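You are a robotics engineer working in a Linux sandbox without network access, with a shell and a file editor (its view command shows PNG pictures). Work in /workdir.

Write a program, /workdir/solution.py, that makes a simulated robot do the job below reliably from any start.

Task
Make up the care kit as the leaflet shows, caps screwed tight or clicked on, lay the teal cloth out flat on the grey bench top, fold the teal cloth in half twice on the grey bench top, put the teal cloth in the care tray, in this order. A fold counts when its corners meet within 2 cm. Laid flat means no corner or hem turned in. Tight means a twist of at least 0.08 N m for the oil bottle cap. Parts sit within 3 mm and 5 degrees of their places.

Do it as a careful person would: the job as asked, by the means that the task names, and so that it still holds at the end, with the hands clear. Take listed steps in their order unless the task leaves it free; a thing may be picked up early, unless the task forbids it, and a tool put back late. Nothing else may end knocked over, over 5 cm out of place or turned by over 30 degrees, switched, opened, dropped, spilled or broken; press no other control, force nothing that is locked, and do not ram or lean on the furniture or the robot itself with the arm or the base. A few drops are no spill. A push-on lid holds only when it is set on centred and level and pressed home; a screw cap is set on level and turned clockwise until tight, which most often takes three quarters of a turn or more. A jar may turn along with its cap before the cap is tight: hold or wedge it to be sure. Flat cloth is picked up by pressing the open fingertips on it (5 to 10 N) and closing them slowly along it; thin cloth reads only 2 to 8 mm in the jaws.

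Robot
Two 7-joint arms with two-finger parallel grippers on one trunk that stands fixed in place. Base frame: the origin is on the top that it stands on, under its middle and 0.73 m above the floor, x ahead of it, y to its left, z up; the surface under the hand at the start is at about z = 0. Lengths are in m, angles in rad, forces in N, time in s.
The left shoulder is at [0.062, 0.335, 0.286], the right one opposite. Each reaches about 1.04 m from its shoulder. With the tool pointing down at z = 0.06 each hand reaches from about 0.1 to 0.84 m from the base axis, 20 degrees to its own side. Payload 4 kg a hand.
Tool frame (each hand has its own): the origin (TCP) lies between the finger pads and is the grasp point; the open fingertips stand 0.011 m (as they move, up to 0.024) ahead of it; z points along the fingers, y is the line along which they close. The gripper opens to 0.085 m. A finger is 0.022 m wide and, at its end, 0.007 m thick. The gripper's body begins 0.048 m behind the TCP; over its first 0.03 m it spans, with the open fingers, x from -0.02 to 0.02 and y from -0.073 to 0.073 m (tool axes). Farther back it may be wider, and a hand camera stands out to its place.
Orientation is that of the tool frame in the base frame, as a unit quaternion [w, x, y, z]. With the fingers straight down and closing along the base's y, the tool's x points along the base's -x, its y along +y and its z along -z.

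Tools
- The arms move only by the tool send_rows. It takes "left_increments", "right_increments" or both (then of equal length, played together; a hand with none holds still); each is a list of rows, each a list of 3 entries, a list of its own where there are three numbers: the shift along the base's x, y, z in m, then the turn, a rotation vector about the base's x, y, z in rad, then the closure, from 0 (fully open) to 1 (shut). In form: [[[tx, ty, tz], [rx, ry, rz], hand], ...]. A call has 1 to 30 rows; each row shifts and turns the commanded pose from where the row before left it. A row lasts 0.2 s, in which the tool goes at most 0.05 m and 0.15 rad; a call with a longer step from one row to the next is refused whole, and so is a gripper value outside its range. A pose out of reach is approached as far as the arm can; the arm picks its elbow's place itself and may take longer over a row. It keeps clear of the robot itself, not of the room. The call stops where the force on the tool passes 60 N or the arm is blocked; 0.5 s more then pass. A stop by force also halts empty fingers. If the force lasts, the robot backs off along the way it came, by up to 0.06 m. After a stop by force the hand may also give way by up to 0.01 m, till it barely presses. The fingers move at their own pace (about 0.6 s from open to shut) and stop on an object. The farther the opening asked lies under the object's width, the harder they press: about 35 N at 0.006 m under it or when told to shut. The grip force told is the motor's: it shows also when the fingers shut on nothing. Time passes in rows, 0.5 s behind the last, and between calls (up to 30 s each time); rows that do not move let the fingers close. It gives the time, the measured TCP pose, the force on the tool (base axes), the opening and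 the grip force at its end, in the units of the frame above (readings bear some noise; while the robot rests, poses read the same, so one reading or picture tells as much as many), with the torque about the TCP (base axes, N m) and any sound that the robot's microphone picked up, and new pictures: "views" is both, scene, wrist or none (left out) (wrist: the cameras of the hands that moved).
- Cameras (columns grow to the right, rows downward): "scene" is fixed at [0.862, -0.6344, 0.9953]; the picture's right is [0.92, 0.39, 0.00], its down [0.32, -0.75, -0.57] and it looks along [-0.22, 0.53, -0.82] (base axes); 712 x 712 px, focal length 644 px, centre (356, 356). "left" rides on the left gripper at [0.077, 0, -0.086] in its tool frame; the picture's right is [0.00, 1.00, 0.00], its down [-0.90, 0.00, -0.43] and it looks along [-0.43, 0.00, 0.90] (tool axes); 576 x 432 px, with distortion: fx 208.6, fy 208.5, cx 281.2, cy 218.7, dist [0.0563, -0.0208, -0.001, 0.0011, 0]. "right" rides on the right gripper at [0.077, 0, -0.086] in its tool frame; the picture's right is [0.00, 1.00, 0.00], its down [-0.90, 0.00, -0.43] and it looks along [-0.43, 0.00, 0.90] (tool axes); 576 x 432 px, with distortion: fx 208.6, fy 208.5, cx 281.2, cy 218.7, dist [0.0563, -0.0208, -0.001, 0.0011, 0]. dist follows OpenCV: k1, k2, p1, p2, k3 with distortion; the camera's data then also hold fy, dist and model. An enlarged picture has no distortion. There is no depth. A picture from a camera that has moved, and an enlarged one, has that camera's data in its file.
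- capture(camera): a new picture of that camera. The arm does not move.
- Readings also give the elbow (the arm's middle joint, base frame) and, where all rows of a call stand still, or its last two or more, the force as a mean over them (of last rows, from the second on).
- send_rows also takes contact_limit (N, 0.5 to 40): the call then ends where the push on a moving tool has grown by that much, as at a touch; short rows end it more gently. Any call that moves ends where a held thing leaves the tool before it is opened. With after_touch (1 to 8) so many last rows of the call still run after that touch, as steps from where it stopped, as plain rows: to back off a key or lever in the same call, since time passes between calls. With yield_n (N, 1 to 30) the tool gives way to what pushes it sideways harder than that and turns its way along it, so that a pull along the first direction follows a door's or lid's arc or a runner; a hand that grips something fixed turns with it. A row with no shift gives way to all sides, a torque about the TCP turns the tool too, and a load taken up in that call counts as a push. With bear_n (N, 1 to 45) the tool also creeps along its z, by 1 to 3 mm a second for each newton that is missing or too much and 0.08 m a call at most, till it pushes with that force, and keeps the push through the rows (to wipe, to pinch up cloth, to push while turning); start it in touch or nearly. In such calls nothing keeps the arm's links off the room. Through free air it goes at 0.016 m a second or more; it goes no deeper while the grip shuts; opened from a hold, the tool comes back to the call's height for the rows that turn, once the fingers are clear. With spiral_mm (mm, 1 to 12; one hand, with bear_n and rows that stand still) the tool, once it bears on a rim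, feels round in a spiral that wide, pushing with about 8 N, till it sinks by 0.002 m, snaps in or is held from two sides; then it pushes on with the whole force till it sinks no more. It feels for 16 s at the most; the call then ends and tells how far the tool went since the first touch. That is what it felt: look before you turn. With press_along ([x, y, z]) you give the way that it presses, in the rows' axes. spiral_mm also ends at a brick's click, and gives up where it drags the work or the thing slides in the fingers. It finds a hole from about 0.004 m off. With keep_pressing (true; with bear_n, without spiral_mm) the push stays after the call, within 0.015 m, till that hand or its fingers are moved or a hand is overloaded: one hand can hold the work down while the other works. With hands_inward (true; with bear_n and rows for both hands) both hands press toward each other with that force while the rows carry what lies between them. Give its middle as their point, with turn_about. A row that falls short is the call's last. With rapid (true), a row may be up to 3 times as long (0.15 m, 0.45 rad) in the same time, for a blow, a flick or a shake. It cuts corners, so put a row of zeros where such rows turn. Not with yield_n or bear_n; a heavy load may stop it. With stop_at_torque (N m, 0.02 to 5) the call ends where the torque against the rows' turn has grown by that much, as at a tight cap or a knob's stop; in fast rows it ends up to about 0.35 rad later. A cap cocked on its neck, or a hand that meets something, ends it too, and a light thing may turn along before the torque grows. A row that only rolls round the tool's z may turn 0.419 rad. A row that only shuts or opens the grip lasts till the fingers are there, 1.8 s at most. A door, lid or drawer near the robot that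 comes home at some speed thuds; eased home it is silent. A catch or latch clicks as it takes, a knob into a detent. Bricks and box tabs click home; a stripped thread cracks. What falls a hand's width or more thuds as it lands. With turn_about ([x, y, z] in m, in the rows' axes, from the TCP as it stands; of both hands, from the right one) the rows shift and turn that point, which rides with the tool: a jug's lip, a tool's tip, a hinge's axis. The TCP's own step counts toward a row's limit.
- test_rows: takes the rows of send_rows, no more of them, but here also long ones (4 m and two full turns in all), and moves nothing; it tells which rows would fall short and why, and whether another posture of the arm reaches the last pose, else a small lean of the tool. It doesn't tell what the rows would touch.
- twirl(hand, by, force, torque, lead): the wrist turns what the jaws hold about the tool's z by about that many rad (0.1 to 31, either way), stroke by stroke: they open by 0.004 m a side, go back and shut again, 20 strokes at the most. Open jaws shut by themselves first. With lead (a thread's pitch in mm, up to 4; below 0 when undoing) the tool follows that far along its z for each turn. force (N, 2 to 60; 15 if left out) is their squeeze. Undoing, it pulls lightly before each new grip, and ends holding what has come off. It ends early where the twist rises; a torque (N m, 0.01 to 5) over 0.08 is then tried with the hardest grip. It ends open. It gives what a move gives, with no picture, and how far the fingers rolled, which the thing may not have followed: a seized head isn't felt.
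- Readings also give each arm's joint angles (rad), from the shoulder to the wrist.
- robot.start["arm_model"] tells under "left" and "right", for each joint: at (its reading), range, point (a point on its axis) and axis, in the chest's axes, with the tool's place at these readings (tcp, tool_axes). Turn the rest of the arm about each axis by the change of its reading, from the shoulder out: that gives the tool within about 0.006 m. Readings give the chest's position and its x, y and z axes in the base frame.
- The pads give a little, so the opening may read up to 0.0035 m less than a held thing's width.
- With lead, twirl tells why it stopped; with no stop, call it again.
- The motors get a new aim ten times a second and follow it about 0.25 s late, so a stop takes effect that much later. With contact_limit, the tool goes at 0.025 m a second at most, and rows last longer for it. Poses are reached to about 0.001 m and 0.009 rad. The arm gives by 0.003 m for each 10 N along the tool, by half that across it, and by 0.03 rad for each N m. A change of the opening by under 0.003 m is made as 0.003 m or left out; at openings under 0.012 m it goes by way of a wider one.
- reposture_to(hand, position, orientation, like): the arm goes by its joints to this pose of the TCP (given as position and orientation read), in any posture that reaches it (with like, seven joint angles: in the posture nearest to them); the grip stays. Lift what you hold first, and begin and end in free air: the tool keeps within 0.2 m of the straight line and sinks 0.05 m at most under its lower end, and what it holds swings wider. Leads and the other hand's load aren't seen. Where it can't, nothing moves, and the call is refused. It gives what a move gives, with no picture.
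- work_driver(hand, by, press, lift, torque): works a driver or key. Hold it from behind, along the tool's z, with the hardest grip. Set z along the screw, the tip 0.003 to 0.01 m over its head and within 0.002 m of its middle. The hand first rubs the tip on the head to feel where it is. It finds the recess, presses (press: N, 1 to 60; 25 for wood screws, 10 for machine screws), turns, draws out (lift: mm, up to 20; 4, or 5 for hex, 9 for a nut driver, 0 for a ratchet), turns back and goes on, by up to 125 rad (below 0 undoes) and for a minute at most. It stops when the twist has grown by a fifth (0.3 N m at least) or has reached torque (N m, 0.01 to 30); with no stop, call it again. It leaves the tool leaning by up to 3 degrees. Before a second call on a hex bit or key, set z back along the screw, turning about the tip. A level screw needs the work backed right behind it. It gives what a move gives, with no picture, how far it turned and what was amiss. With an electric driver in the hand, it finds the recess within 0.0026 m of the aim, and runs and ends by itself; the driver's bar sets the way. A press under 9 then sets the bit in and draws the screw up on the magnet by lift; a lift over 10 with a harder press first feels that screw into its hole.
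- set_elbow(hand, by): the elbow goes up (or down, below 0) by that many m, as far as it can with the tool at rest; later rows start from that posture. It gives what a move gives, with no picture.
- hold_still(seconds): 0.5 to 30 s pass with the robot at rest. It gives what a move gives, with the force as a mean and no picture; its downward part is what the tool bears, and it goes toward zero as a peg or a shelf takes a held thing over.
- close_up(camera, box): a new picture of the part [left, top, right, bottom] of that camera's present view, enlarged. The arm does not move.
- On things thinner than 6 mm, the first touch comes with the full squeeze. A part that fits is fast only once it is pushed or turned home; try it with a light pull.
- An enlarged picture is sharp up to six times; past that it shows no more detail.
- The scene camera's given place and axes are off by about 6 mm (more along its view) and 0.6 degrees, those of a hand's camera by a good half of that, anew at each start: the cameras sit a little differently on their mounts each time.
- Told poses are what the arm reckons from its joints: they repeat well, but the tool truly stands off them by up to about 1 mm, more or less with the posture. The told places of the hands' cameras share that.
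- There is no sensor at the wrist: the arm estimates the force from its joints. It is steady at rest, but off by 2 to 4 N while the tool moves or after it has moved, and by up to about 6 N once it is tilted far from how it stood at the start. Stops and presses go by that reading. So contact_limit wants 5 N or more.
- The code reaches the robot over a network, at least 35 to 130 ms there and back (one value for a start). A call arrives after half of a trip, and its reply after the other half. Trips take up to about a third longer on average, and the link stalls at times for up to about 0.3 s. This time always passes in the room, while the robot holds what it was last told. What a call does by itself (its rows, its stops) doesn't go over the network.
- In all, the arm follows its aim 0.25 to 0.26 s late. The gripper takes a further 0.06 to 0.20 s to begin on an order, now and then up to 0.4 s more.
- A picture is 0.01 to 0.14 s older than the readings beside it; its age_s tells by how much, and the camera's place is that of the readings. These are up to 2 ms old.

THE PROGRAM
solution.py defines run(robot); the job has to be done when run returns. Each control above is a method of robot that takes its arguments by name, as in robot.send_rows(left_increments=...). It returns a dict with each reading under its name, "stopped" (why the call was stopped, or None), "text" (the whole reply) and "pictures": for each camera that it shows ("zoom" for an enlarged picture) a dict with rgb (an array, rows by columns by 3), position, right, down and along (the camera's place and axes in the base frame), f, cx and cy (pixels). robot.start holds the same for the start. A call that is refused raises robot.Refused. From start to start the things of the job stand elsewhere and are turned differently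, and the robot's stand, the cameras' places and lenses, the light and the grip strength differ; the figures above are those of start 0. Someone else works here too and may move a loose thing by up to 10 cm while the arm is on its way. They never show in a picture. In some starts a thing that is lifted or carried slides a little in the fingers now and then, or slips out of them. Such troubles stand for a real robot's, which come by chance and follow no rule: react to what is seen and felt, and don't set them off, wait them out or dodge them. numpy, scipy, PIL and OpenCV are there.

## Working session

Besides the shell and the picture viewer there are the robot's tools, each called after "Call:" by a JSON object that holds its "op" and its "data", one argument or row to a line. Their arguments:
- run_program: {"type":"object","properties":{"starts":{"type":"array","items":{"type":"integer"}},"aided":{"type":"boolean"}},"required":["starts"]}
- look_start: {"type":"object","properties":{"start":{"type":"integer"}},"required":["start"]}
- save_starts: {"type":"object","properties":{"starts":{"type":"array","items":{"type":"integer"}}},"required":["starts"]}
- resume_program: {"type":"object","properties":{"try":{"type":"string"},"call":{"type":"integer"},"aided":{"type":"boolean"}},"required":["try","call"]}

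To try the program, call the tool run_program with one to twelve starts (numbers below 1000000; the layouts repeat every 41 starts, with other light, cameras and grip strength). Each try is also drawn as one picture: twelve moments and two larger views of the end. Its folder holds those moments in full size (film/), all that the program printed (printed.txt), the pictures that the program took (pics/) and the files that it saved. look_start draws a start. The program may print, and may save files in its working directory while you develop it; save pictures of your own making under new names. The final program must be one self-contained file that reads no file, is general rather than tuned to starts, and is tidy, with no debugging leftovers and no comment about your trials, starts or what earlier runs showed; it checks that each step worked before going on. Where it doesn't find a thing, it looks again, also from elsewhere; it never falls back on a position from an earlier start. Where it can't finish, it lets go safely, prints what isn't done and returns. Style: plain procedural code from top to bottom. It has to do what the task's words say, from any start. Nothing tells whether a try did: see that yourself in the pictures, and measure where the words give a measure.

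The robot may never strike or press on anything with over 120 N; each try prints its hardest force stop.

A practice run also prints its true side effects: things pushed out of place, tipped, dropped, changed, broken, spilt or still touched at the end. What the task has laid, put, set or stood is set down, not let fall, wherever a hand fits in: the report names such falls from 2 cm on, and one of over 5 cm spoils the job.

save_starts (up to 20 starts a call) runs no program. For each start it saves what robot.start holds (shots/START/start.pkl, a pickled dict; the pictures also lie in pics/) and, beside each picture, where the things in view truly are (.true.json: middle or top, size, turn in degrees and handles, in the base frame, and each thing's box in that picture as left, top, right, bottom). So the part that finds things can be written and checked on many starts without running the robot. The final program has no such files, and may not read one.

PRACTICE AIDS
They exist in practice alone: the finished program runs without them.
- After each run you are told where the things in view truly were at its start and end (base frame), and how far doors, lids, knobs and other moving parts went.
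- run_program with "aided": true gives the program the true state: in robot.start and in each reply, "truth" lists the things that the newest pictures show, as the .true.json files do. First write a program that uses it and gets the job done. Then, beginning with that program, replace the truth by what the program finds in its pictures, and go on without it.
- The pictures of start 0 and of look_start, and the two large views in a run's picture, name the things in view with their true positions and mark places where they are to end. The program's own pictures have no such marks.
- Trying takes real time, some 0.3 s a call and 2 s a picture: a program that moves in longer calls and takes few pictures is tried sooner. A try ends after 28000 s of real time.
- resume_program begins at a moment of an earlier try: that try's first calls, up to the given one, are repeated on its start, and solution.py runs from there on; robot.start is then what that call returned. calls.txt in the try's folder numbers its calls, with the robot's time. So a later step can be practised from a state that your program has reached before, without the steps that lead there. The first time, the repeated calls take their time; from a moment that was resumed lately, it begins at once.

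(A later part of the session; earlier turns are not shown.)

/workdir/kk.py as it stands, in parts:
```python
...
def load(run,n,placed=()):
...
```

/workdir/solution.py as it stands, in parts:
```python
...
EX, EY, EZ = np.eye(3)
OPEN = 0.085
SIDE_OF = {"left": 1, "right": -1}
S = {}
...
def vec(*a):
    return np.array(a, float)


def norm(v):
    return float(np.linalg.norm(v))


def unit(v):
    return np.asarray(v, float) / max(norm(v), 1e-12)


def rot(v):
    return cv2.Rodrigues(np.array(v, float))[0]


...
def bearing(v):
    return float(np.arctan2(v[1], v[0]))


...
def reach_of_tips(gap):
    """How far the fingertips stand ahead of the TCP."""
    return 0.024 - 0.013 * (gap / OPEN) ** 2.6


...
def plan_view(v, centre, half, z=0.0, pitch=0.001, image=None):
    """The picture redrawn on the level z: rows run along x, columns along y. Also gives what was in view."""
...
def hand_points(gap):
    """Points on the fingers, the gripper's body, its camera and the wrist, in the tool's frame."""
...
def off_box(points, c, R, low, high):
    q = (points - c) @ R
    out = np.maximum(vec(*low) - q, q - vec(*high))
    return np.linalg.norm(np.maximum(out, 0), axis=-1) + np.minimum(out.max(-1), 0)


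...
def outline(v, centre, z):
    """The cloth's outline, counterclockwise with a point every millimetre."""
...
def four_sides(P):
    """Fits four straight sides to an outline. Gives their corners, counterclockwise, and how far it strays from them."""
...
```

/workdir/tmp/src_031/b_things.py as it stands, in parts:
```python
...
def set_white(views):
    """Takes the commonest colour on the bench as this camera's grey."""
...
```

```bash
cd /workdir && for s in 1 15 25; do echo == $s; grep -n -m1 -B5 -A3 -E "force.*(passed|60|over)|blocked" runs/032_start$s/log.txt | cut -c1-620; done
```

```text
== 1
185-CLAMP [[0.757, 0.0329, 0.003], [0.757, -0.2135, 0.003]] 0.085 (0.6633 0.6651) (0.0005 0.0005)
186-  mv t=307.2 w=754 (l 26 [0.7356, 0.0964, 0.0733] e [0.1, 0.6, 1.6] gap 0.0853 0.0 F [3.8, -1.9, -1.9] q7 0.689 ) (r 26 [0.7358, -0.2751, 0.0706] e [0.3, 1.3, -1.1] gap 0.0853 0.1 F [-0.9, 0.9, 0.3] q7 -2.269 ) hardest press of base, trunk or arm so far: 49 N
187-ELBOW [0.4441, 0.3457, 0.458] [0.4441, 0.3457, 0.458] [0.0002, 0.0009, 0.0017]
188-  mv t=310.0 w=758 (l 3 [0.7432, 0.0522, 0.0352] e [0.8, 1.5, 2.5] gap 0.0853 0.1 F [6.1, -0.1, 1.3] q7 0.672 ) (r 3 [0.7432, -0.2305, 0.0321] e [0.8, 0.9, -0.6] gap 0.0853 0.2 F [-0.1, -1.8, 1.9] q7 -2.258 ) hardest press of base, trunk or arm so far: 49 N
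189-  mv t=311.5 w=761 (l 3 [0.7453, 0.04, 0.0243] e [-2.8, 26.8, 24.1] gap 0.0853 0.0 F [8.0, -5.6, -2.7] q7 0.665 OFF) (r 3 [0.7451, -0.2173, 0.022] e [-3.0, -23.5, 21.8] gap 0.0853 0.1 F [3.1, 1.2, -1.9] q7 -2.251 OFF) hardest press of base, trunk or arm so far: 49 N stopped in row 2 (left hand): the force on the tool changed by as much as was asked; the commanded pose now lies on the row's line, as far along as the tool got
190:  mv t=312.5 w=764 (l 6 [0.7415, 0.0637, 0.0416] e [46.6, -39.5, -170.5] gap 0.0853 0.0 F [3.6, -3.4, -0.9] q7 0.691 OFF) (r 6 [0.7409, -0.2507, 0.0452] e [46.0, 33.1, -166.9] gap 0.0856 0.3 F [-0.8, -1.4, 1.6] q7 -2.258 OFF) hardest press of base, trunk or arm so far: 49 N stops so far: 1, the hardest at 60 N stopped in row 3 (left hand): the force on the tool passed its limit at 60 N (the readings are from after the stop); the commanded pose is now the measured one
191-  mv t=319.1 w=773 (l 26 [0.5222, -0.0302, 0.344] e [1.2, -0.2, 0.0] gap 0.0853 0.1 F [1.5, -0.6, -2.1] q7 -0.557 ) (r 26 [0.4198, -0.4473, 0.2784] e [-0.2, 2.7, -1.6] gap 0.0853 0.0 F [-0.2, -0.4, -1.6] q7 0.401 ) hardest press of base, trunk or arm so far: 49 N stops so far: 1, the hardest at 60 N
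192-  snap 31 left
193-TRUTH 1 missed A0.71 0.74 0.009 pairs [222.0, 226.0, 285.0, 291.0, 363.0, 367.0] ((0.535 -0.243 0.001) (0.746 -0.233 -0.08) (0.737 0.052 -0.082) (0.532 0.048 0.003))
== 15
176-CLAMP [[0.757, 0.0333, 0.003], [0.757, -0.2105, 0.003]] 0.085 (0.6633 0.6646) (0.0005 0.0005)
177-  mv t=275.8 w=798 (l 26 [0.7356, 0.097, 0.0727] e [0.1, 0.8, 1.0] gap 0.0851 0.0 F [-2.1, -1.5, 1.3] q7 0.559 ) (r 26 [0.7351, -0.273, 0.0714] e [-0.4, 0.4, -0.3] gap 0.0851 0.1 F [0.3, 1.3, 1.8] q7 -2.354 ) hardest press of base, trunk or arm so far: 31 N
178-ELBOW [0.4451, 0.393, 0.4439] [0.4448, 0.3738, 0.4509] [-0.0001, 0.0005, 0.0011]
179-  mv t=278.1 w=801 (l 3 [0.7432, 0.0519, 0.0339] e [0.8, 0.7, 1.2] gap 0.0851 0.0 F [1.1, 0.8, 2.4] q7 0.602 ) (r 3 [0.7437, -0.23, 0.0346] e [1.3, -1.6, 1.9] gap 0.0865 0.5 F [4.7, -2.3, 3.9] q7 -2.344 ) hardest press of base, trunk or arm so far: 31 N
180-  mv t=279.4 w=803 (l 3 [0.7436, 0.0457, 0.0297] e [-4.5, 32.1, 29.5] gap 0.0851 0.0 F [2.3, -2.5, -0.2] q7 0.606 OFF) (r 3 [0.744, -0.2224, 0.0304] e [-4.1, -31.6, 30.2] gap 0.0847 0.1 F [4.3, 3.3, 1.3] q7 -2.335 OFF) hardest press of base, trunk or arm so far: 31 N stopped in row 1 (right hand): the force on the tool changed by as much as was asked; the commanded pose now lies on the row's line, as far along as the tool got
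181:  mv t=280.4 w=805 (l 6 [0.7418, 0.0592, 0.0392] e [46.9, -44.4, -172.9] gap 0.0851 0.1 F [-2.9, -1.8, 0.0] q7 0.641 OFF) (r 6 [0.7455, -0.237, 0.0437] e [50.6, 43.8, -168.4] gap 0.0851 0.2 F [1.8, -2.1, 4.1] q7 -2.344 OFF) hardest press of base, trunk or arm so far: 31 N stops so far: 1, the hardest at 60 N stopped in row 3 (left hand): the force on the tool passed its limit at 60 N (the readings are from after the stop); the commanded pose is now the measured one
182-  mv t=287.1 w=812 (l 26 [0.5225, -0.0291, 0.3437] e [1.5, 0.9, -0.3] gap 0.0851 0.0 F [0.5, -1.2, -0.2] q7 -0.613 ) (r 26 [0.4169, -0.4482, 0.2771] e [-3.1, 1.8, -2.9] gap 0.0851 0.1 F [1.2, 1.8, -1.8] q7 0.276 ) hardest press of base, trunk or arm so far: 31 N stops so far: 1, the hardest at 60 N
183-  snap 31 left
184-TRUTH 15 missed A0.87 0.89 0.008 pairs [267.0, 273.0, 289.0, 292.0, 392.0, 401.0] ((0.749 -0.233 -0.031) (0.484 -0.228 0.001) (0.481 0.064 0.001) (0.753 0.056 -0.026))
== 25
213-CLAMP [[0.757, 0.0375, 0.003], [0.757, -0.2162, 0.003]] 0.085 (0.6628 0.6655) (0.0005 0.0005)
214-  mv t=336.8 w=1211 (l 26 [0.735, 0.1018, 0.0715] e [-0.5, 1.4, -0.2] gap 0.0851 0.1 F [0.9, -1.6, -0.8] q7 0.541 ) (r 26 [0.7348, -0.2802, 0.0714] e [-0.7, -1.1, -0.3] gap 0.0851 0.1 F [-1.9, -1.7, 0.5] q7 -2.255 )
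215-ELBOW [0.4429, 0.4059, 0.4421] [0.4441, 0.3321, 0.4571] [-0.0002, 0.001, 0.0001]
216-  mv t=339.7 w=1216 (l 3 [0.743, 0.0559, 0.0338] e [0.6, 0.6, 1.1] gap 0.0851 0.5 F [1.8, -1.8, 3.1] q7 0.714 ) (r 3 [0.7429, -0.2366, 0.0334] e [0.5, -2.6, 0.7] gap 0.0851 0.2 F [2.0, -6.1, 3.2] q7 -2.246 )
217-  mv t=341.0 w=1219 (l 3 [0.7435, 0.05, 0.0296] e [-4.6, 32.3, 29.4] gap 0.0851 0.2 F [3.1, -3.0, 0.5] q7 0.702 OFF) (r 3 [0.7435, -0.2273, 0.0285] e [-4.6, -30.8, 28.3] gap 0.0851 0.0 F [1.7, -4.6, 3.2] q7 -2.248 OFF) stopped in row 1 (right hand): the force on the tool changed by as much as was asked; the commanded pose now lies on the row's line, as far along as the tool got
218:  mv t=342.0 w=1220 (l 6 [0.7422, 0.0685, 0.043] e [47.3, -39.2, -169.1] gap 0.0851 0.1 F [1.3, 0.0, -0.2] q7 0.721 OFF) (r 6 [0.7417, -0.2472, 0.0417] e [46.8, 39.3, -170.4] gap 0.0851 0.1 F [-1.5, -3.1, 3.5] q7 -2.211 OFF) stops so far: 1, the hardest at 60 N stopped in row 3 (left hand): the force on the tool passed its limit at 60 N (the readings are from after the stop); the commanded pose is now the measured one
219-  mv t=347.8 w=1228 (l 26 [0.5197, -0.0291, 0.3426] e [-1.3, 0.9, -1.4] gap 0.0851 0.1 F [0.7, -1.0, 1.3] q7 -0.531 ) (r 26 [0.4207, -0.4486, 0.2802] e [0.7, 1.4, 0.2] gap 0.0851 0.0 F [0.0, -0.7, 1.6] q7 0.466 )
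220-  snap 34 left
221-  mv t=349.0 w=1230 (l 3 [0.582, -0.0878, 0.3444] e [0.2, -0.4, 0.4] gap 0.0851 0.0 F [1.6, -1.3, -1.2] q7 -0.543 ) (r 3 [0.4207, -0.4489, 0.2801] e [0.7, 1.1, 0.1] gap 0.0851 0.0 F [-0.5, -2.3, 1.1] q7 0.463 )
```

```bash
cd /workdir && cat > tmp/edge.py <<'E'
import sys,glob,pickle; sys.path.insert(0,'/workdir')
import numpy as np
exec(open('/workdir/solution.py').read())
ims=[]
for d in sorted(glob.glob('runs/032_start*')):
    fs=[f for f in sorted(glob.glob(d+'/v*.pkl'))]
    for f in fs[7:]:
        v=pickle.load(open(f,'rb'))
        if v['camera']=='left' and abs(v['p'][2]-.43)<.02: break
    v['rgb']=np.array(Image.open(f[:-3]+'png').convert('RGB'))
    img,seen=plan_view(v,vec(.73,-.2,0),0.04,0.0,0.0005)
    g=img.astype(float).mean(1); dg=abs(np.diff(g,axis=0)).sum(1); k=np.argmax(dg*(seen.all(1)[1:]&seen.all(1)[:-1]))
    print(d,f[-8:],'edge x %.4f'%(.69+(k+1)*.0005),v['p'].round(3))
    img=cv2.resize(np.clip(img*1.3,0,255).astype(np.uint8),None,fx=2,fy=2); img[160,:40]=(255,0,0); ims.append(img)
Image.fromarray(np.vstack([np.hstack(ims[:4]),np.hstack(ims[4:8]),np.hstack(ims[8:12])])).save('tmp/m.png')
E
python3 tmp/edge.py; python3 - <<'E'
import json,glob
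for s in (0,1,3,8):
    for t in json.load(open(glob.glob('/workdir/shots/%d/pics/*scene.true.json'%s)[0])).get('things',[]) if isinstance(json.load(open(glob.glob('/workdir/shots/%d/pics/*scene.true.json'%s)[0])),dict) else json.load(open(glob.glob('/workdir/shots/%d/pics/*scene.true.json'%s)[0])):
        if 'bench' in t['name'] or 'leaflet' in t['name']: print(s,t)
E
```

```text
runs/032_start0 v008.pkl edge x 0.7380 [ 0.595 -0.031  0.43 ]
runs/032_start1 v008.pkl edge x 0.7395 [ 0.595 -0.031  0.432]
runs/032_start11 v008.pkl edge x 0.7395 [ 0.601 -0.032  0.435]
runs/032_start13 v008.pkl edge x 0.7405 [ 0.59  -0.09   0.432]
runs/032_start15 v008.pkl edge x 0.7405 [ 0.602 -0.029  0.431]
runs/032_start19 v008.pkl edge x 0.7400 [ 0.596 -0.075  0.437]
runs/032_start2 v008.pkl edge x 0.7390 [ 0.598 -0.032  0.432]
runs/032_start25 v008.pkl edge x 0.7400 [ 0.599 -0.03   0.426]
runs/032_start3 v008.pkl edge x 0.7420 [ 0.597 -0.028  0.426]
runs/032_start7 v008.pkl edge x 0.7410 [ 0.597 -0.029  0.431]
runs/032_start8 v008.pkl edge x 0.7385 [ 0.584 -0.125  0.439]
runs/032_start9 v008.pkl edge x 0.7390 [ 0.594 -0.028  0.427]
0 {'name': 'grey bench top', 'top': [0.34, 0.113, 0.0], 'size': [1.185, 0.78], 'yaw': 90.0}
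0 {'name': 'worktop care leaflet', 'centre': [0.26, 0.112, 0.133], 'size': [0.42, 0.193, 0.265], 'yaw': 90.0, 'tilt': 0, 'foot_top_z': [0.0, 0.265], 'box': [108, 83, 316, 353]}
1 {'name': 'grey bench top', 'top': [0.34, 0.162, 0.0], 'size': [1.185, 0.78], 'yaw': 90.0}
1 {'name': 'worktop care leaflet', 'centre': [0.26, 0.162, 0.133], 'size': [0.42, 0.193, 0.265], 'yaw': 90.0, 'tilt': 0, 'foot_top_z': [0.0, 0.265], 'box': [148, 119, 351, 364]}
3 {'name': 'grey bench top', 'top': [0.34, 0.113, 0.0], 'size': [1.185, 0.78], 'yaw': 90.0}
3 {'name': 'worktop care leaflet', 'centre': [0.26, 0.112, 0.133], 'size': [0.42, 0.193, 0.265], 'yaw': 90.0, 'tilt': 0, 'foot_top_z': [0.0, 0.265], 'box': [271, 262, 433, 393]}
8 {'name': 'grey bench top', 'top': [0.34, 0.113, 0.0], 'size': [1.185, 0.78], 'yaw': 90.0}
8 {'name': 'worktop care leaflet', 'centre': [0.26, 0.112, 0.133], 'size': [0.42, 0.193, 0.265], 'yaw': 90.0, 'tilt': 0, 'foot_top_z': [0.0, 0.265], 'box': [110, 86, 334, 358]}
```

View /workdir/tmp/m.png

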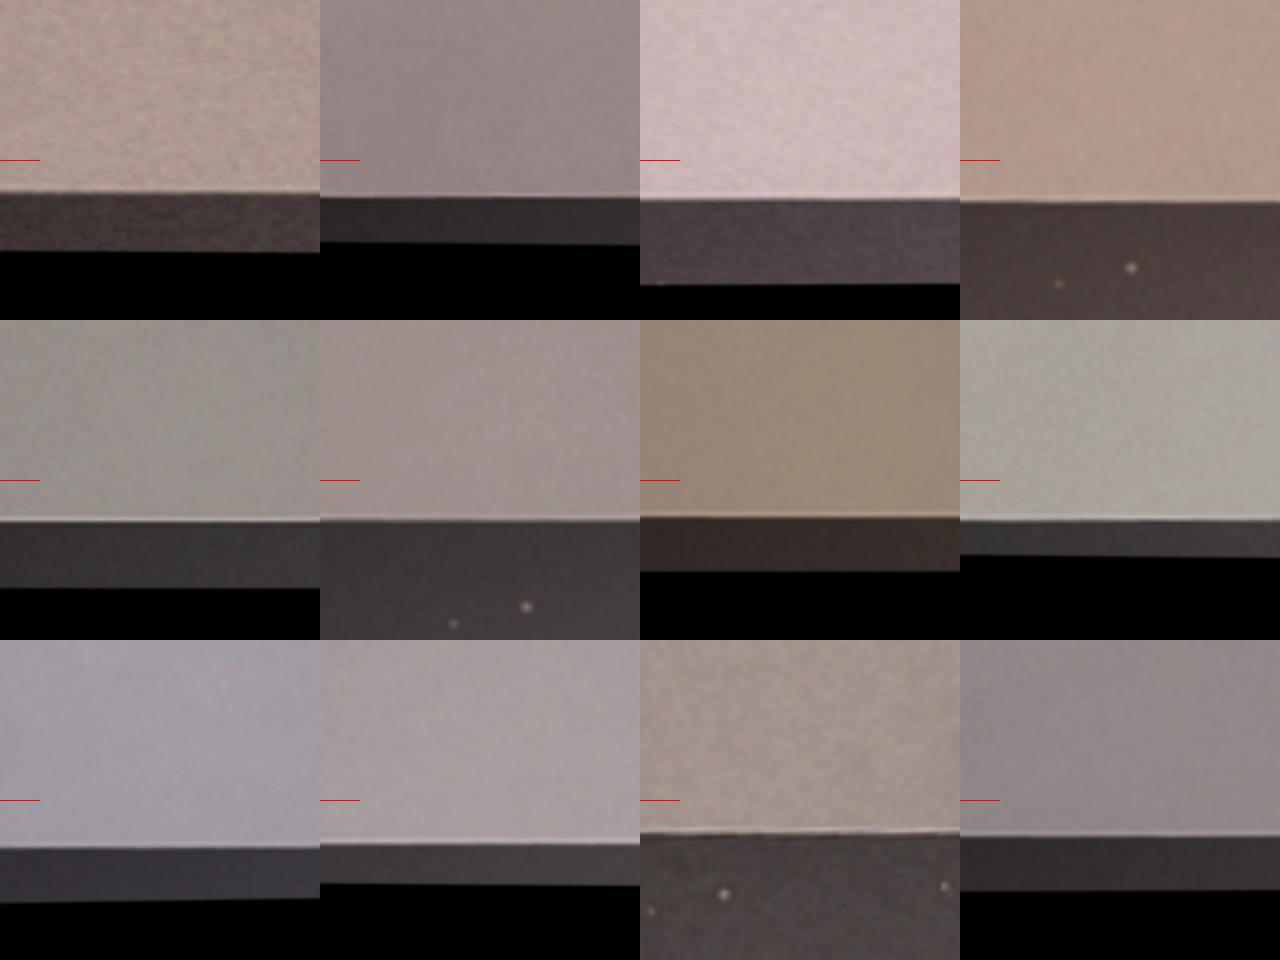

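```bash
cd /workdir && sed -n '/^def tinted/,/^def /p;/^def set_white/,/^def /p' src/b_sight.py src/b_things.py | head -60; cat > tmp/bias.py <<'E'
import sys,glob,pickle; sys.path.insert(0,'/workdir')
import numpy as np
exec(open('/workdir/solution.py').read())
trace=lambda *a:None
S.update(left={},right={},scene={})
allr=[]
for d in sorted(glob.glob('runs/032_start*')):
    fs=sorted(glob.glob(d+'/v*.pkl')); res=[]; white=False
    for f in fs[7:]:
        v=pickle.load(open(f,'rb'))
        if v['camera']!='left' or abs(v['p'][2]-.43)>.02: continue
        t=v['truth'].get('teal cloth'); C=np.array(t['own_corners'])
        if t['lies_open']<.96 or C[:,0].max()>.73: continue
        v['rgb']=np.array(Image.open(f[:-3]+'png').convert('RGB'))
        if not white: S['left']['white']=np.array([120,120,120.]); set_white([v]); white=True
        P=outline(v,vec(.55,-.05,0),.003); K=four_sides(P)[0]
        m=K.mean(0); K=K[np.argsort([bearing(k-m) for k in K])]; C=C[np.argsort([bearing(k-m) for k in C])]
        Q=np.array([P[np.argmax((P-m)@unit(k-m))] for k in K])
        res.append(np.r_[(K-C)[:,:2].ravel(),(Q-C)[:,:2].ravel()])
    if res: print(d,len(res),(1000*np.mean(res,0)).round(1)); allr+=res
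print((1000*np.mean(allr,0)).round(1)); print((1000*np.std(allr,0)).round(1))
E
python3 tmp/bias.py
```

```text
def set_white(views):
    """Takes the commonest colour on the bench as this camera's grey."""
    plans = [plan_view(v, vec(0.55, v["p"][1], 0), 0.17, pitch=0.004, image=smooth(v) + 2) for v in views]
    colours = np.vstack([flat[seen] for flat, seen in plans])
    warmth = np.log(colours[:, 0] / colours[:, 2])
    counts, bounds = np.histogram(warmth, 200, (-1, 1))
    common = bounds[np.argmax(ndimage.gaussian_filter1d(counts * 1.0, 1.5))] + 0.005
    S[views[0]["camera"]]["white"] = np.median(colours[abs(warmth - common) < 0.04], 0)


def tinted(v, name):
def tinted(v, name):
    """Where the picture shows the colour of a thing."""
    if "tints" not in v:
        r, light, b = np.moveaxis(np.log((smooth(v) + 2) / S[v["camera"]]["white"]), -1, 0)
        red, blue = r - light, b - light
        around = cv2.medianBlur(np.ascontiguousarray(v["rgb"][..., 1]), int(0.1 * min(v["f"], 1200)) * 2 + 1)
        amber = red > np.minimum(0.11 - 0.55 * np.minimum(blue, 0), 0.44)
        yellow = (blue < -0.1 - 1.7 * red) & (blue < -0.35) & (red > 0.03) & (red < 0.32)
        gold = yellow & (blue < -0.9 + 0.5 * np.maximum(light - 0.4, 0))
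        v["tints"] = {
            OIL: amber, TIN: yellow & ~gold & (light > 0), LID: yellow,
            SOAP: (abs(red) < 0.06) & (abs(blue + 0.02) < 0.07) & (smooth(v)[..., 1] > 1.17 * around) & (light > 0.12),
            OIL_CAP: (red < -0.17) & (blue < -0.13) & (blue < 0.35 * red), SOAP_CAP: (blue > 0.3) & (red < -0.15),
            "tray": (red > 0.1) & (blue < -0.15) & ~amber & ~yellow,
            "board": (red < -0.09) & (red > -0.27) & (blue > 0.08) & (blue < 0.26),
            "cloth": (red < -0.24) & (abs(blue) < 0.26) & (blue > 0.35 * red) & (blue < -0.4 * red) & (light > -2.3)}
    return v["tints"][name].astype(np.float32)


def rectangle(views, name, z):Traceback (most recent call last):
  File "/workdir/tmp/bias.py", line 16, in <module>
    P=outline(v,vec(.55,-.05,0),.003); K=four_sides(P)[0]
                                         ~~~~~~~~~~^^^
  File "<string>", line 1269, in four_sides
TypeError: 'NoneType' object is not subscriptable
```

```bash
cd /workdir && python3 - <<'E'
s=open('tmp/bias.py').read()
s=s.replace("if not white: S['left']['white']=np.array([120,120,120.]); set_white([v]); white=True","""if not white:
            vs=[]
            for g in fs[:4]:
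                w=pickle.load(open(g,'rb')); w['rgb']=np.array(Image.open(g[:-3]+'png').convert('RGB')); vs.append(w)
            set_white(vs); white=True""")
open('tmp/bias.py','w').write(s)
E
python3 tmp/bias.py
```

```text
runs/032_start0 9 [ 1.4  0.   1.1  0.4  3.  -1.8  1.3  0.5  0.8  1.5 -3.2  1.9 -1.9 -1.4
  1.5 -1.3]
runs/032_start1 5 [-1.1  3.9 -1.3  0.9  2.5 -0.8  2.2  1.7  1.   1.8 -1.9  0.3 -2.3 -2.2
  0.7 -1.3]
runs/032_start11 8 [ 4.   4.8  5.1  3.2  6.1 -3.3  2.  -0.2  3.   1.7 -0.9  0.7 -2.2 -1.8
  1.2 -1.9]
runs/032_start13 9 [ 2.7 -1.   3.9 -1.8  5.4 -2.4  2.7 -2.3  2.2  0.9 -1.4  0.3 -0.8 -2.4
  2.2 -1.9]
runs/032_start15 10 [ 0.9  0.1  5.3 -1.1  4.6 -2.   3.6 -1.2  2.7  0.3  0.  -0.3 -0.5 -2.5
  3.  -2.4]
runs/032_start19 13 [ 1.2  2.2  3.3  1.1  5.8 -1.2  1.6  3.9  3.   1.9 -0.3  1.5  0.5 -0.
  1.9  1.2]
runs/032_start2 11 [ 2.8  2.   4.5  1.2  4.2 -1.9  2.2  5.5  2.4  1.8 -1.9  2.  -1.  -1.4
  1.7  2.2]
runs/032_start25 4 [ 1.1 -2.   1.3 -3.4  5.1  2.5  1.3 -2.7  2.1  0.2 -1.9 -0.2  0.4 -3.4
  0.1 -2. ]
runs/032_start3 9 [ 3.9 -0.1  4.5  2.3  3.3  0.4  2.9  0.   4.3  1.5  0.9  0.8  0.3 -0.8
  3.8 -1.4]
runs/032_start7 13 [ 2.3  1.6  5.2  0.9  5.2 -2.5  5.  -0.8  2.6  1.  -0.1  0.7 -0.6 -2.3
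  1.8 -1.8]
runs/032_start8 6 [-0.6 -0.2  0.2 -0.9  1.  -0.1 -0.8 -1.3 -2.1 -0.4 -2.3  0.  -1.   0.1
 -0.7 -1. ]
runs/032_start9 4 [-0.8  0.7  5.1 -2.7  5.2 -3.6  2.1 -1.  -0.3  0.  -0.3 -2.6 -2.3 -1.5
  0.4 -2.8]
[ 1.8  1.1  3.6  0.4  4.4 -1.6  2.4  0.6  2.1  1.1 -1.   0.7 -0.8 -1.5
  1.7 -0.9]
[2.4 2.6 3.1 3.2 2.3 2.2 2.3 4.2 1.6 0.9 1.5 1.6 1.2 1.2 1.6 2.7]
```

```bash
cd /workdir
cat > tmp/el.py <<'E'
import sys; sys.path.insert(0,'/workdir')
import numpy as np
exec(open('/workdir/solution.py').read())
def pose(h,p,slant,roll,gap,lean):
    out = SIDE_OF[h] * EY
    z, up = -out * np.sin(slant) - EZ * np.cos(slant), EZ * np.sin(slant) - out * np.cos(slant)
    x = EX * np.cos(roll) + up * np.sin(roll)
    R = rot(-lean*EY) @ np.column_stack([x, np.cross(z, x), z])
    return p + np.sign(R[2, 1]) * R[:, 1] * gap / 2 - reach_of_tips(gap) * R[:, 2], R, gap
def elbow(p,R):
    s=vec(.0622,.3349,.286); w=p-.3095*R[:,2]; d=norm(w-s); u=(w-s)/d
    a=(d*d+.4208**2-.3144**2)/2/d; hh=np.sqrt(max(0,.4208**2-a*a)); n=unit(EZ-u*u[2]); e=s+a*u+hh*n
    v=unit(e-s); q=vec(.164,0,.265); q[1]=s[1]+v[1]/v[0]*(.164-s[0])
    f=(w-e)@R
    return d,e,norm(np.cross(q-s,v)),np.arctan2(f[1],f[0])
def dense(gap):
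    y=gap/2+.0255; a=np.arccos((y-.0132)/.0666); z=-.0775+.0666*np.sin(a); tip=z+.051
    pts=[]
    def bar(p,q,r,w):
        for t in np.linspace(0,1,25):
            for b in np.arange(12)*np.pi/6:
                c=vec(*p)+t*(vec(*q)-vec(*p))+r*vec(np.cos(b),np.sin(b))
                for x in (-w,w):
                    for s in (-1,1): pts.append((x,s*c[0],c[1]))
    bar((.0132,-.0775),(y,z),.006,.0195)
    bar((gap/2+.0035,tip-.0035),(gap/2+.0035,tip-.037),.0035,.011)
    bar((gap/2+.007,tip-.02),(y,z),.005,.0135)
    return np.vstack([pts,hand_points(gap)[78:]])
def clear(p,R,g,E=.736): return off_box(p+dense(g)@R.T,0*EZ,np.eye(3),(0,-1,-.03),(E,1,0)).min()
print('032_3',clear(*pose('left',vec(.757,.037,-.034),.85,.05,OPEN,.175)),elbow(*pose('left',vec(.757,.037,-.034),.85,.05,OPEN,.175)[:2]))
print('031 .756 s1.0',clear(*pose('left',vec(.756,.037,-.038),1.0,.3,OPEN,.08)),'.763 .7',clear(*pose('left',vec(.763,.037,-.045),.7,.2,OPEN,.08)))
for x,slant,lean,roll,z in [(.7535,.65,.2,-.12,-.018),(.7535,.65,.2,0,-.018),(.7535,.65,.15,-.1,-.018),(.7535,.6,.15,-.1,-.02),(.7535,.7,.15,-.1,-.016),(.7535,.7,.15,-.25,-.016),(.7535,.7,.15,-.25,-.02),(.755,.7,.15,-.25,-.02),(.755,.65,.2,-.3,-.02),(.755,.65,.2,-.12,-.02),(.755,.65,.2,-.12,-.024),(.755,.65,.25,-.15,-.02),(.755,.55,.2,-.12,-.024)]:
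    o=[]
    for y in (.037,-.07):
        p,R,g=pose('left',vec(x,y,z),slant,roll,OPEN,lean); d,e,c,q=elbow(p,R); o.append('span %.3f clear %.4f q7 %.2f'%(d,c,q))
    print(x,slant,lean,roll,z,o,'edge L %.4f R %.4f shut %.4f'%(clear(p,R,g),clear(*pose('right',vec(x,-.2,z),slant,roll+np.pi,OPEN,lean)),clear(*pose('right',vec(x,-.2,.003),slant,roll+np.pi,0,lean))))
E
python3 tmp/el.py
```

```text
032_3 -0.003532452854524415 (0.6608188688600479, array([0.46486121, 0.28219107, 0.39626496]), 0.0471691059468188, np.float64(-0.6758831035674138))
031 .756 s1.0 -0.0033542795775368768 .763 .7 0.003690562629050635
0.7535 0.65 0.2 -0.12 -0.018 ['span 0.656 clear 0.0561 q7 -0.28', 'span 0.686 clear 0.0497 q7 -0.04'] edge L -0.0026 R -0.0026 shut 0.0023
0.7535 0.65 0.2 0 -0.018 ['span 0.651 clear 0.0571 q7 -0.42', 'span 0.682 clear 0.0510 q7 -0.17'] edge L -0.0033 R -0.0033 shut 0.0042
0.7535 0.65 0.15 -0.1 -0.018 ['span 0.668 clear 0.0535 q7 -0.21', 'span 0.698 clear 0.0459 q7 0.03'] edge L -0.0013 R -0.0013 shut 0.0027
0.7535 0.6 0.15 -0.1 -0.02 ['span 0.670 clear 0.0540 q7 -0.14', 'span 0.702 clear 0.0454 q7 0.10'] edge L -0.0014 R -0.0014 shut 0.0028
0.7535 0.7 0.15 -0.1 -0.016 ['span 0.667 clear 0.0528 q7 -0.28', 'span 0.695 clear 0.0460 q7 -0.05'] edge L -0.0018 R -0.0018 shut 0.0025
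0.7535 0.7 0.15 -0.25 -0.016 ['span 0.673 clear 0.0513 q7 -0.11', 'span 0.701 clear 0.0439 q7 0.12'] edge L -0.0032 R -0.0032 shut 0.0008
0.7535 0.7 0.15 -0.25 -0.02 ['span 0.673 clear 0.0507 q7 -0.11', 'span 0.701 clear 0.0433 q7 0.12'] edge L -0.0047 R -0.0047 shut 0.0008
0.755 0.7 0.15 -0.25 -0.02 ['span 0.675 clear 0.0503 q7 -0.10', 'span 0.702 clear 0.0427 q7 0.12'] edge L -0.0040 R -0.0040 shut 0.0021
0.755 0.65 0.2 -0.3 -0.02 ['span 0.664 clear 0.0540 q7 -0.07', 'span 0.694 clear 0.0468 q7 0.17'] edge L -0.0046 R -0.0046 shut 0.0017
0.755 0.65 0.2 -0.12 -0.02 ['span 0.657 clear 0.0555 q7 -0.28', 'span 0.688 clear 0.0490 q7 -0.03'] edge L -0.0045 R -0.0045 shut 0.0037
0.755 0.65 0.2 -0.12 -0.024 ['span 0.657 clear 0.0549 q7 -0.28', 'span 0.688 clear 0.0483 q7 -0.04'] edge L -0.0077 R -0.0077 shut 0.0037
0.755 0.65 0.25 -0.15 -0.02 ['span 0.645 clear 0.0577 q7 -0.34', 'span 0.676 clear 0.0521 q7 -0.09'] edge L -0.0056 R -0.0056 shut 0.0030
0.755 0.55 0.2 -0.12 -0.024 ['span 0.661 clear 0.0565 q7 -0.13', 'span 0.695 clear 0.0483 q7 0.14'] edge L -0.0038 R -0.0038 shut 0.0039
```

```bash
cd /workdir && python3 - <<'E'
s=open('tmp/el.py').read().split("print('032_3'")[0]
exec(s)
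D=dense(OPEN); dense=lambda g,f=dense:D if g==OPEN else f(g)
for x in (.753,.755,.757,.759,.761):
  for slant in (.5,.6,.7):
    best=[]
    for lean in np.arange(0,.3,.03):
      for roll in np.arange(-.3,.41,.1):
        p,R,g=pose('left',vec(x,.037,-.02),slant,roll,OPEN,lean); c=elbow(p,R)[2]
        if c<.051: continue
        for z in np.arange(-.004,-.046,-.002):
            if min(clear(*pose('left',vec(x,.037,z),slant,roll,OPEN,lean)),clear(*pose('right',vec(x,.037,z),slant,roll+np.pi,OPEN,lean)))<.002: break
        best.append((round(z+.002,3),round(-c,4),round(lean,2),round(roll,1),round(elbow(*pose('left',vec(x,-.07,-.02),slant,roll,OPEN,lean)[:2])[2],4)))
    print(x,slant,[tuple(map(float,b)) for b in sorted(best)[:3]])
E
```

```text
0.753 0.5 [(-0.03, -0.0555, 0.09, 0.4, 0.0452), (-0.03, -0.0534, 0.06, 0.4, 0.0414), (-0.028, -0.0575, 0.12, 0.4, 0.0484)]
0.753 0.6 [(-0.03, -0.0528, 0.06, 0.4, 0.0439), (-0.028, -0.0547, 0.09, 0.4, 0.0468), (-0.026, -0.0565, 0.12, 0.4, 0.0494)]
0.753 0.7 [(-0.026, -0.0513, 0.06, 0.4, 0.0443), (-0.024, -0.053, 0.09, 0.4, 0.0467), (-0.022, -0.0546, 0.12, 0.4, 0.0489)]
0.755 0.5 [(-0.034, -0.0517, 0.06, 0.3, 0.038), (-0.032, -0.0541, 0.09, 0.3, 0.0426), (-0.03, -0.055, 0.09, 0.4, 0.0444)]
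0.755 0.6 [(-0.036, -0.0523, 0.06, 0.4, 0.0431), (-0.032, -0.0543, 0.09, 0.4, 0.0461), (-0.032, -0.0513, 0.06, 0.3, 0.0414)]
0.755 0.7 [(-0.028, -0.0526, 0.09, 0.4, 0.0461), (-0.026, -0.0542, 0.12, 0.4, 0.0483), (-0.024, -0.0556, 0.15, 0.4, 0.0503)]
0.757 0.5 [(-0.034, -0.0511, 0.06, 0.3, 0.0368), (-0.032, -0.0535, 0.09, 0.3, 0.0416), (-0.032, -0.0525, 0.09, 0.2, 0.0394)]
0.757 0.6 [(-0.038, -0.0518, 0.06, 0.4, 0.0422), (-0.036, -0.0538, 0.09, 0.4, 0.0454), (-0.034, -0.0556, 0.12, 0.4, 0.0481)]
0.757 0.7 [(-0.032, -0.0521, 0.09, 0.4, 0.0455), (-0.032, -0.0513, 0.09, 0.3, 0.0443), (-0.03, -0.0537, 0.12, 0.4, 0.0477)]
0.759 0.5 [(-0.034, -0.0542, 0.12, 0.2, 0.0428), (-0.034, -0.0519, 0.09, 0.2, 0.0383), (-0.032, -0.053, 0.09, 0.3, 0.0406)]
0.759 0.6 [(-0.038, -0.0524, 0.09, 0.3, 0.0432), (-0.038, -0.0512, 0.06, 0.4, 0.0414), (-0.036, -0.0543, 0.12, 0.3, 0.0462)]
0.759 0.7 [(-0.038, -0.0516, 0.09, 0.4, 0.0448), (-0.034, -0.0533, 0.12, 0.4, 0.0471), (-0.034, -0.0526, 0.12, 0.3, 0.0461)]
0.761 0.5 [(-0.036, -0.0526, 0.12, 0.1, 0.0397), (-0.034, -0.0537, 0.12, 0.2, 0.0418), (-0.034, -0.0513, 0.09, 0.2, 0.0371)]
0.761 0.6 [(-0.038, -0.0539, 0.12, 0.3, 0.0455), (-0.038, -0.053, 0.12, 0.2, 0.044), (-0.038, -0.0519, 0.09, 0.3, 0.0423)]
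0.761 0.7 [(-0.038, -0.0528, 0.12, 0.4, 0.0465), (-0.038, -0.0521, 0.12, 0.3, 0.0454), (-0.038, -0.0511, 0.09, 0.4, 0.0441)]
```

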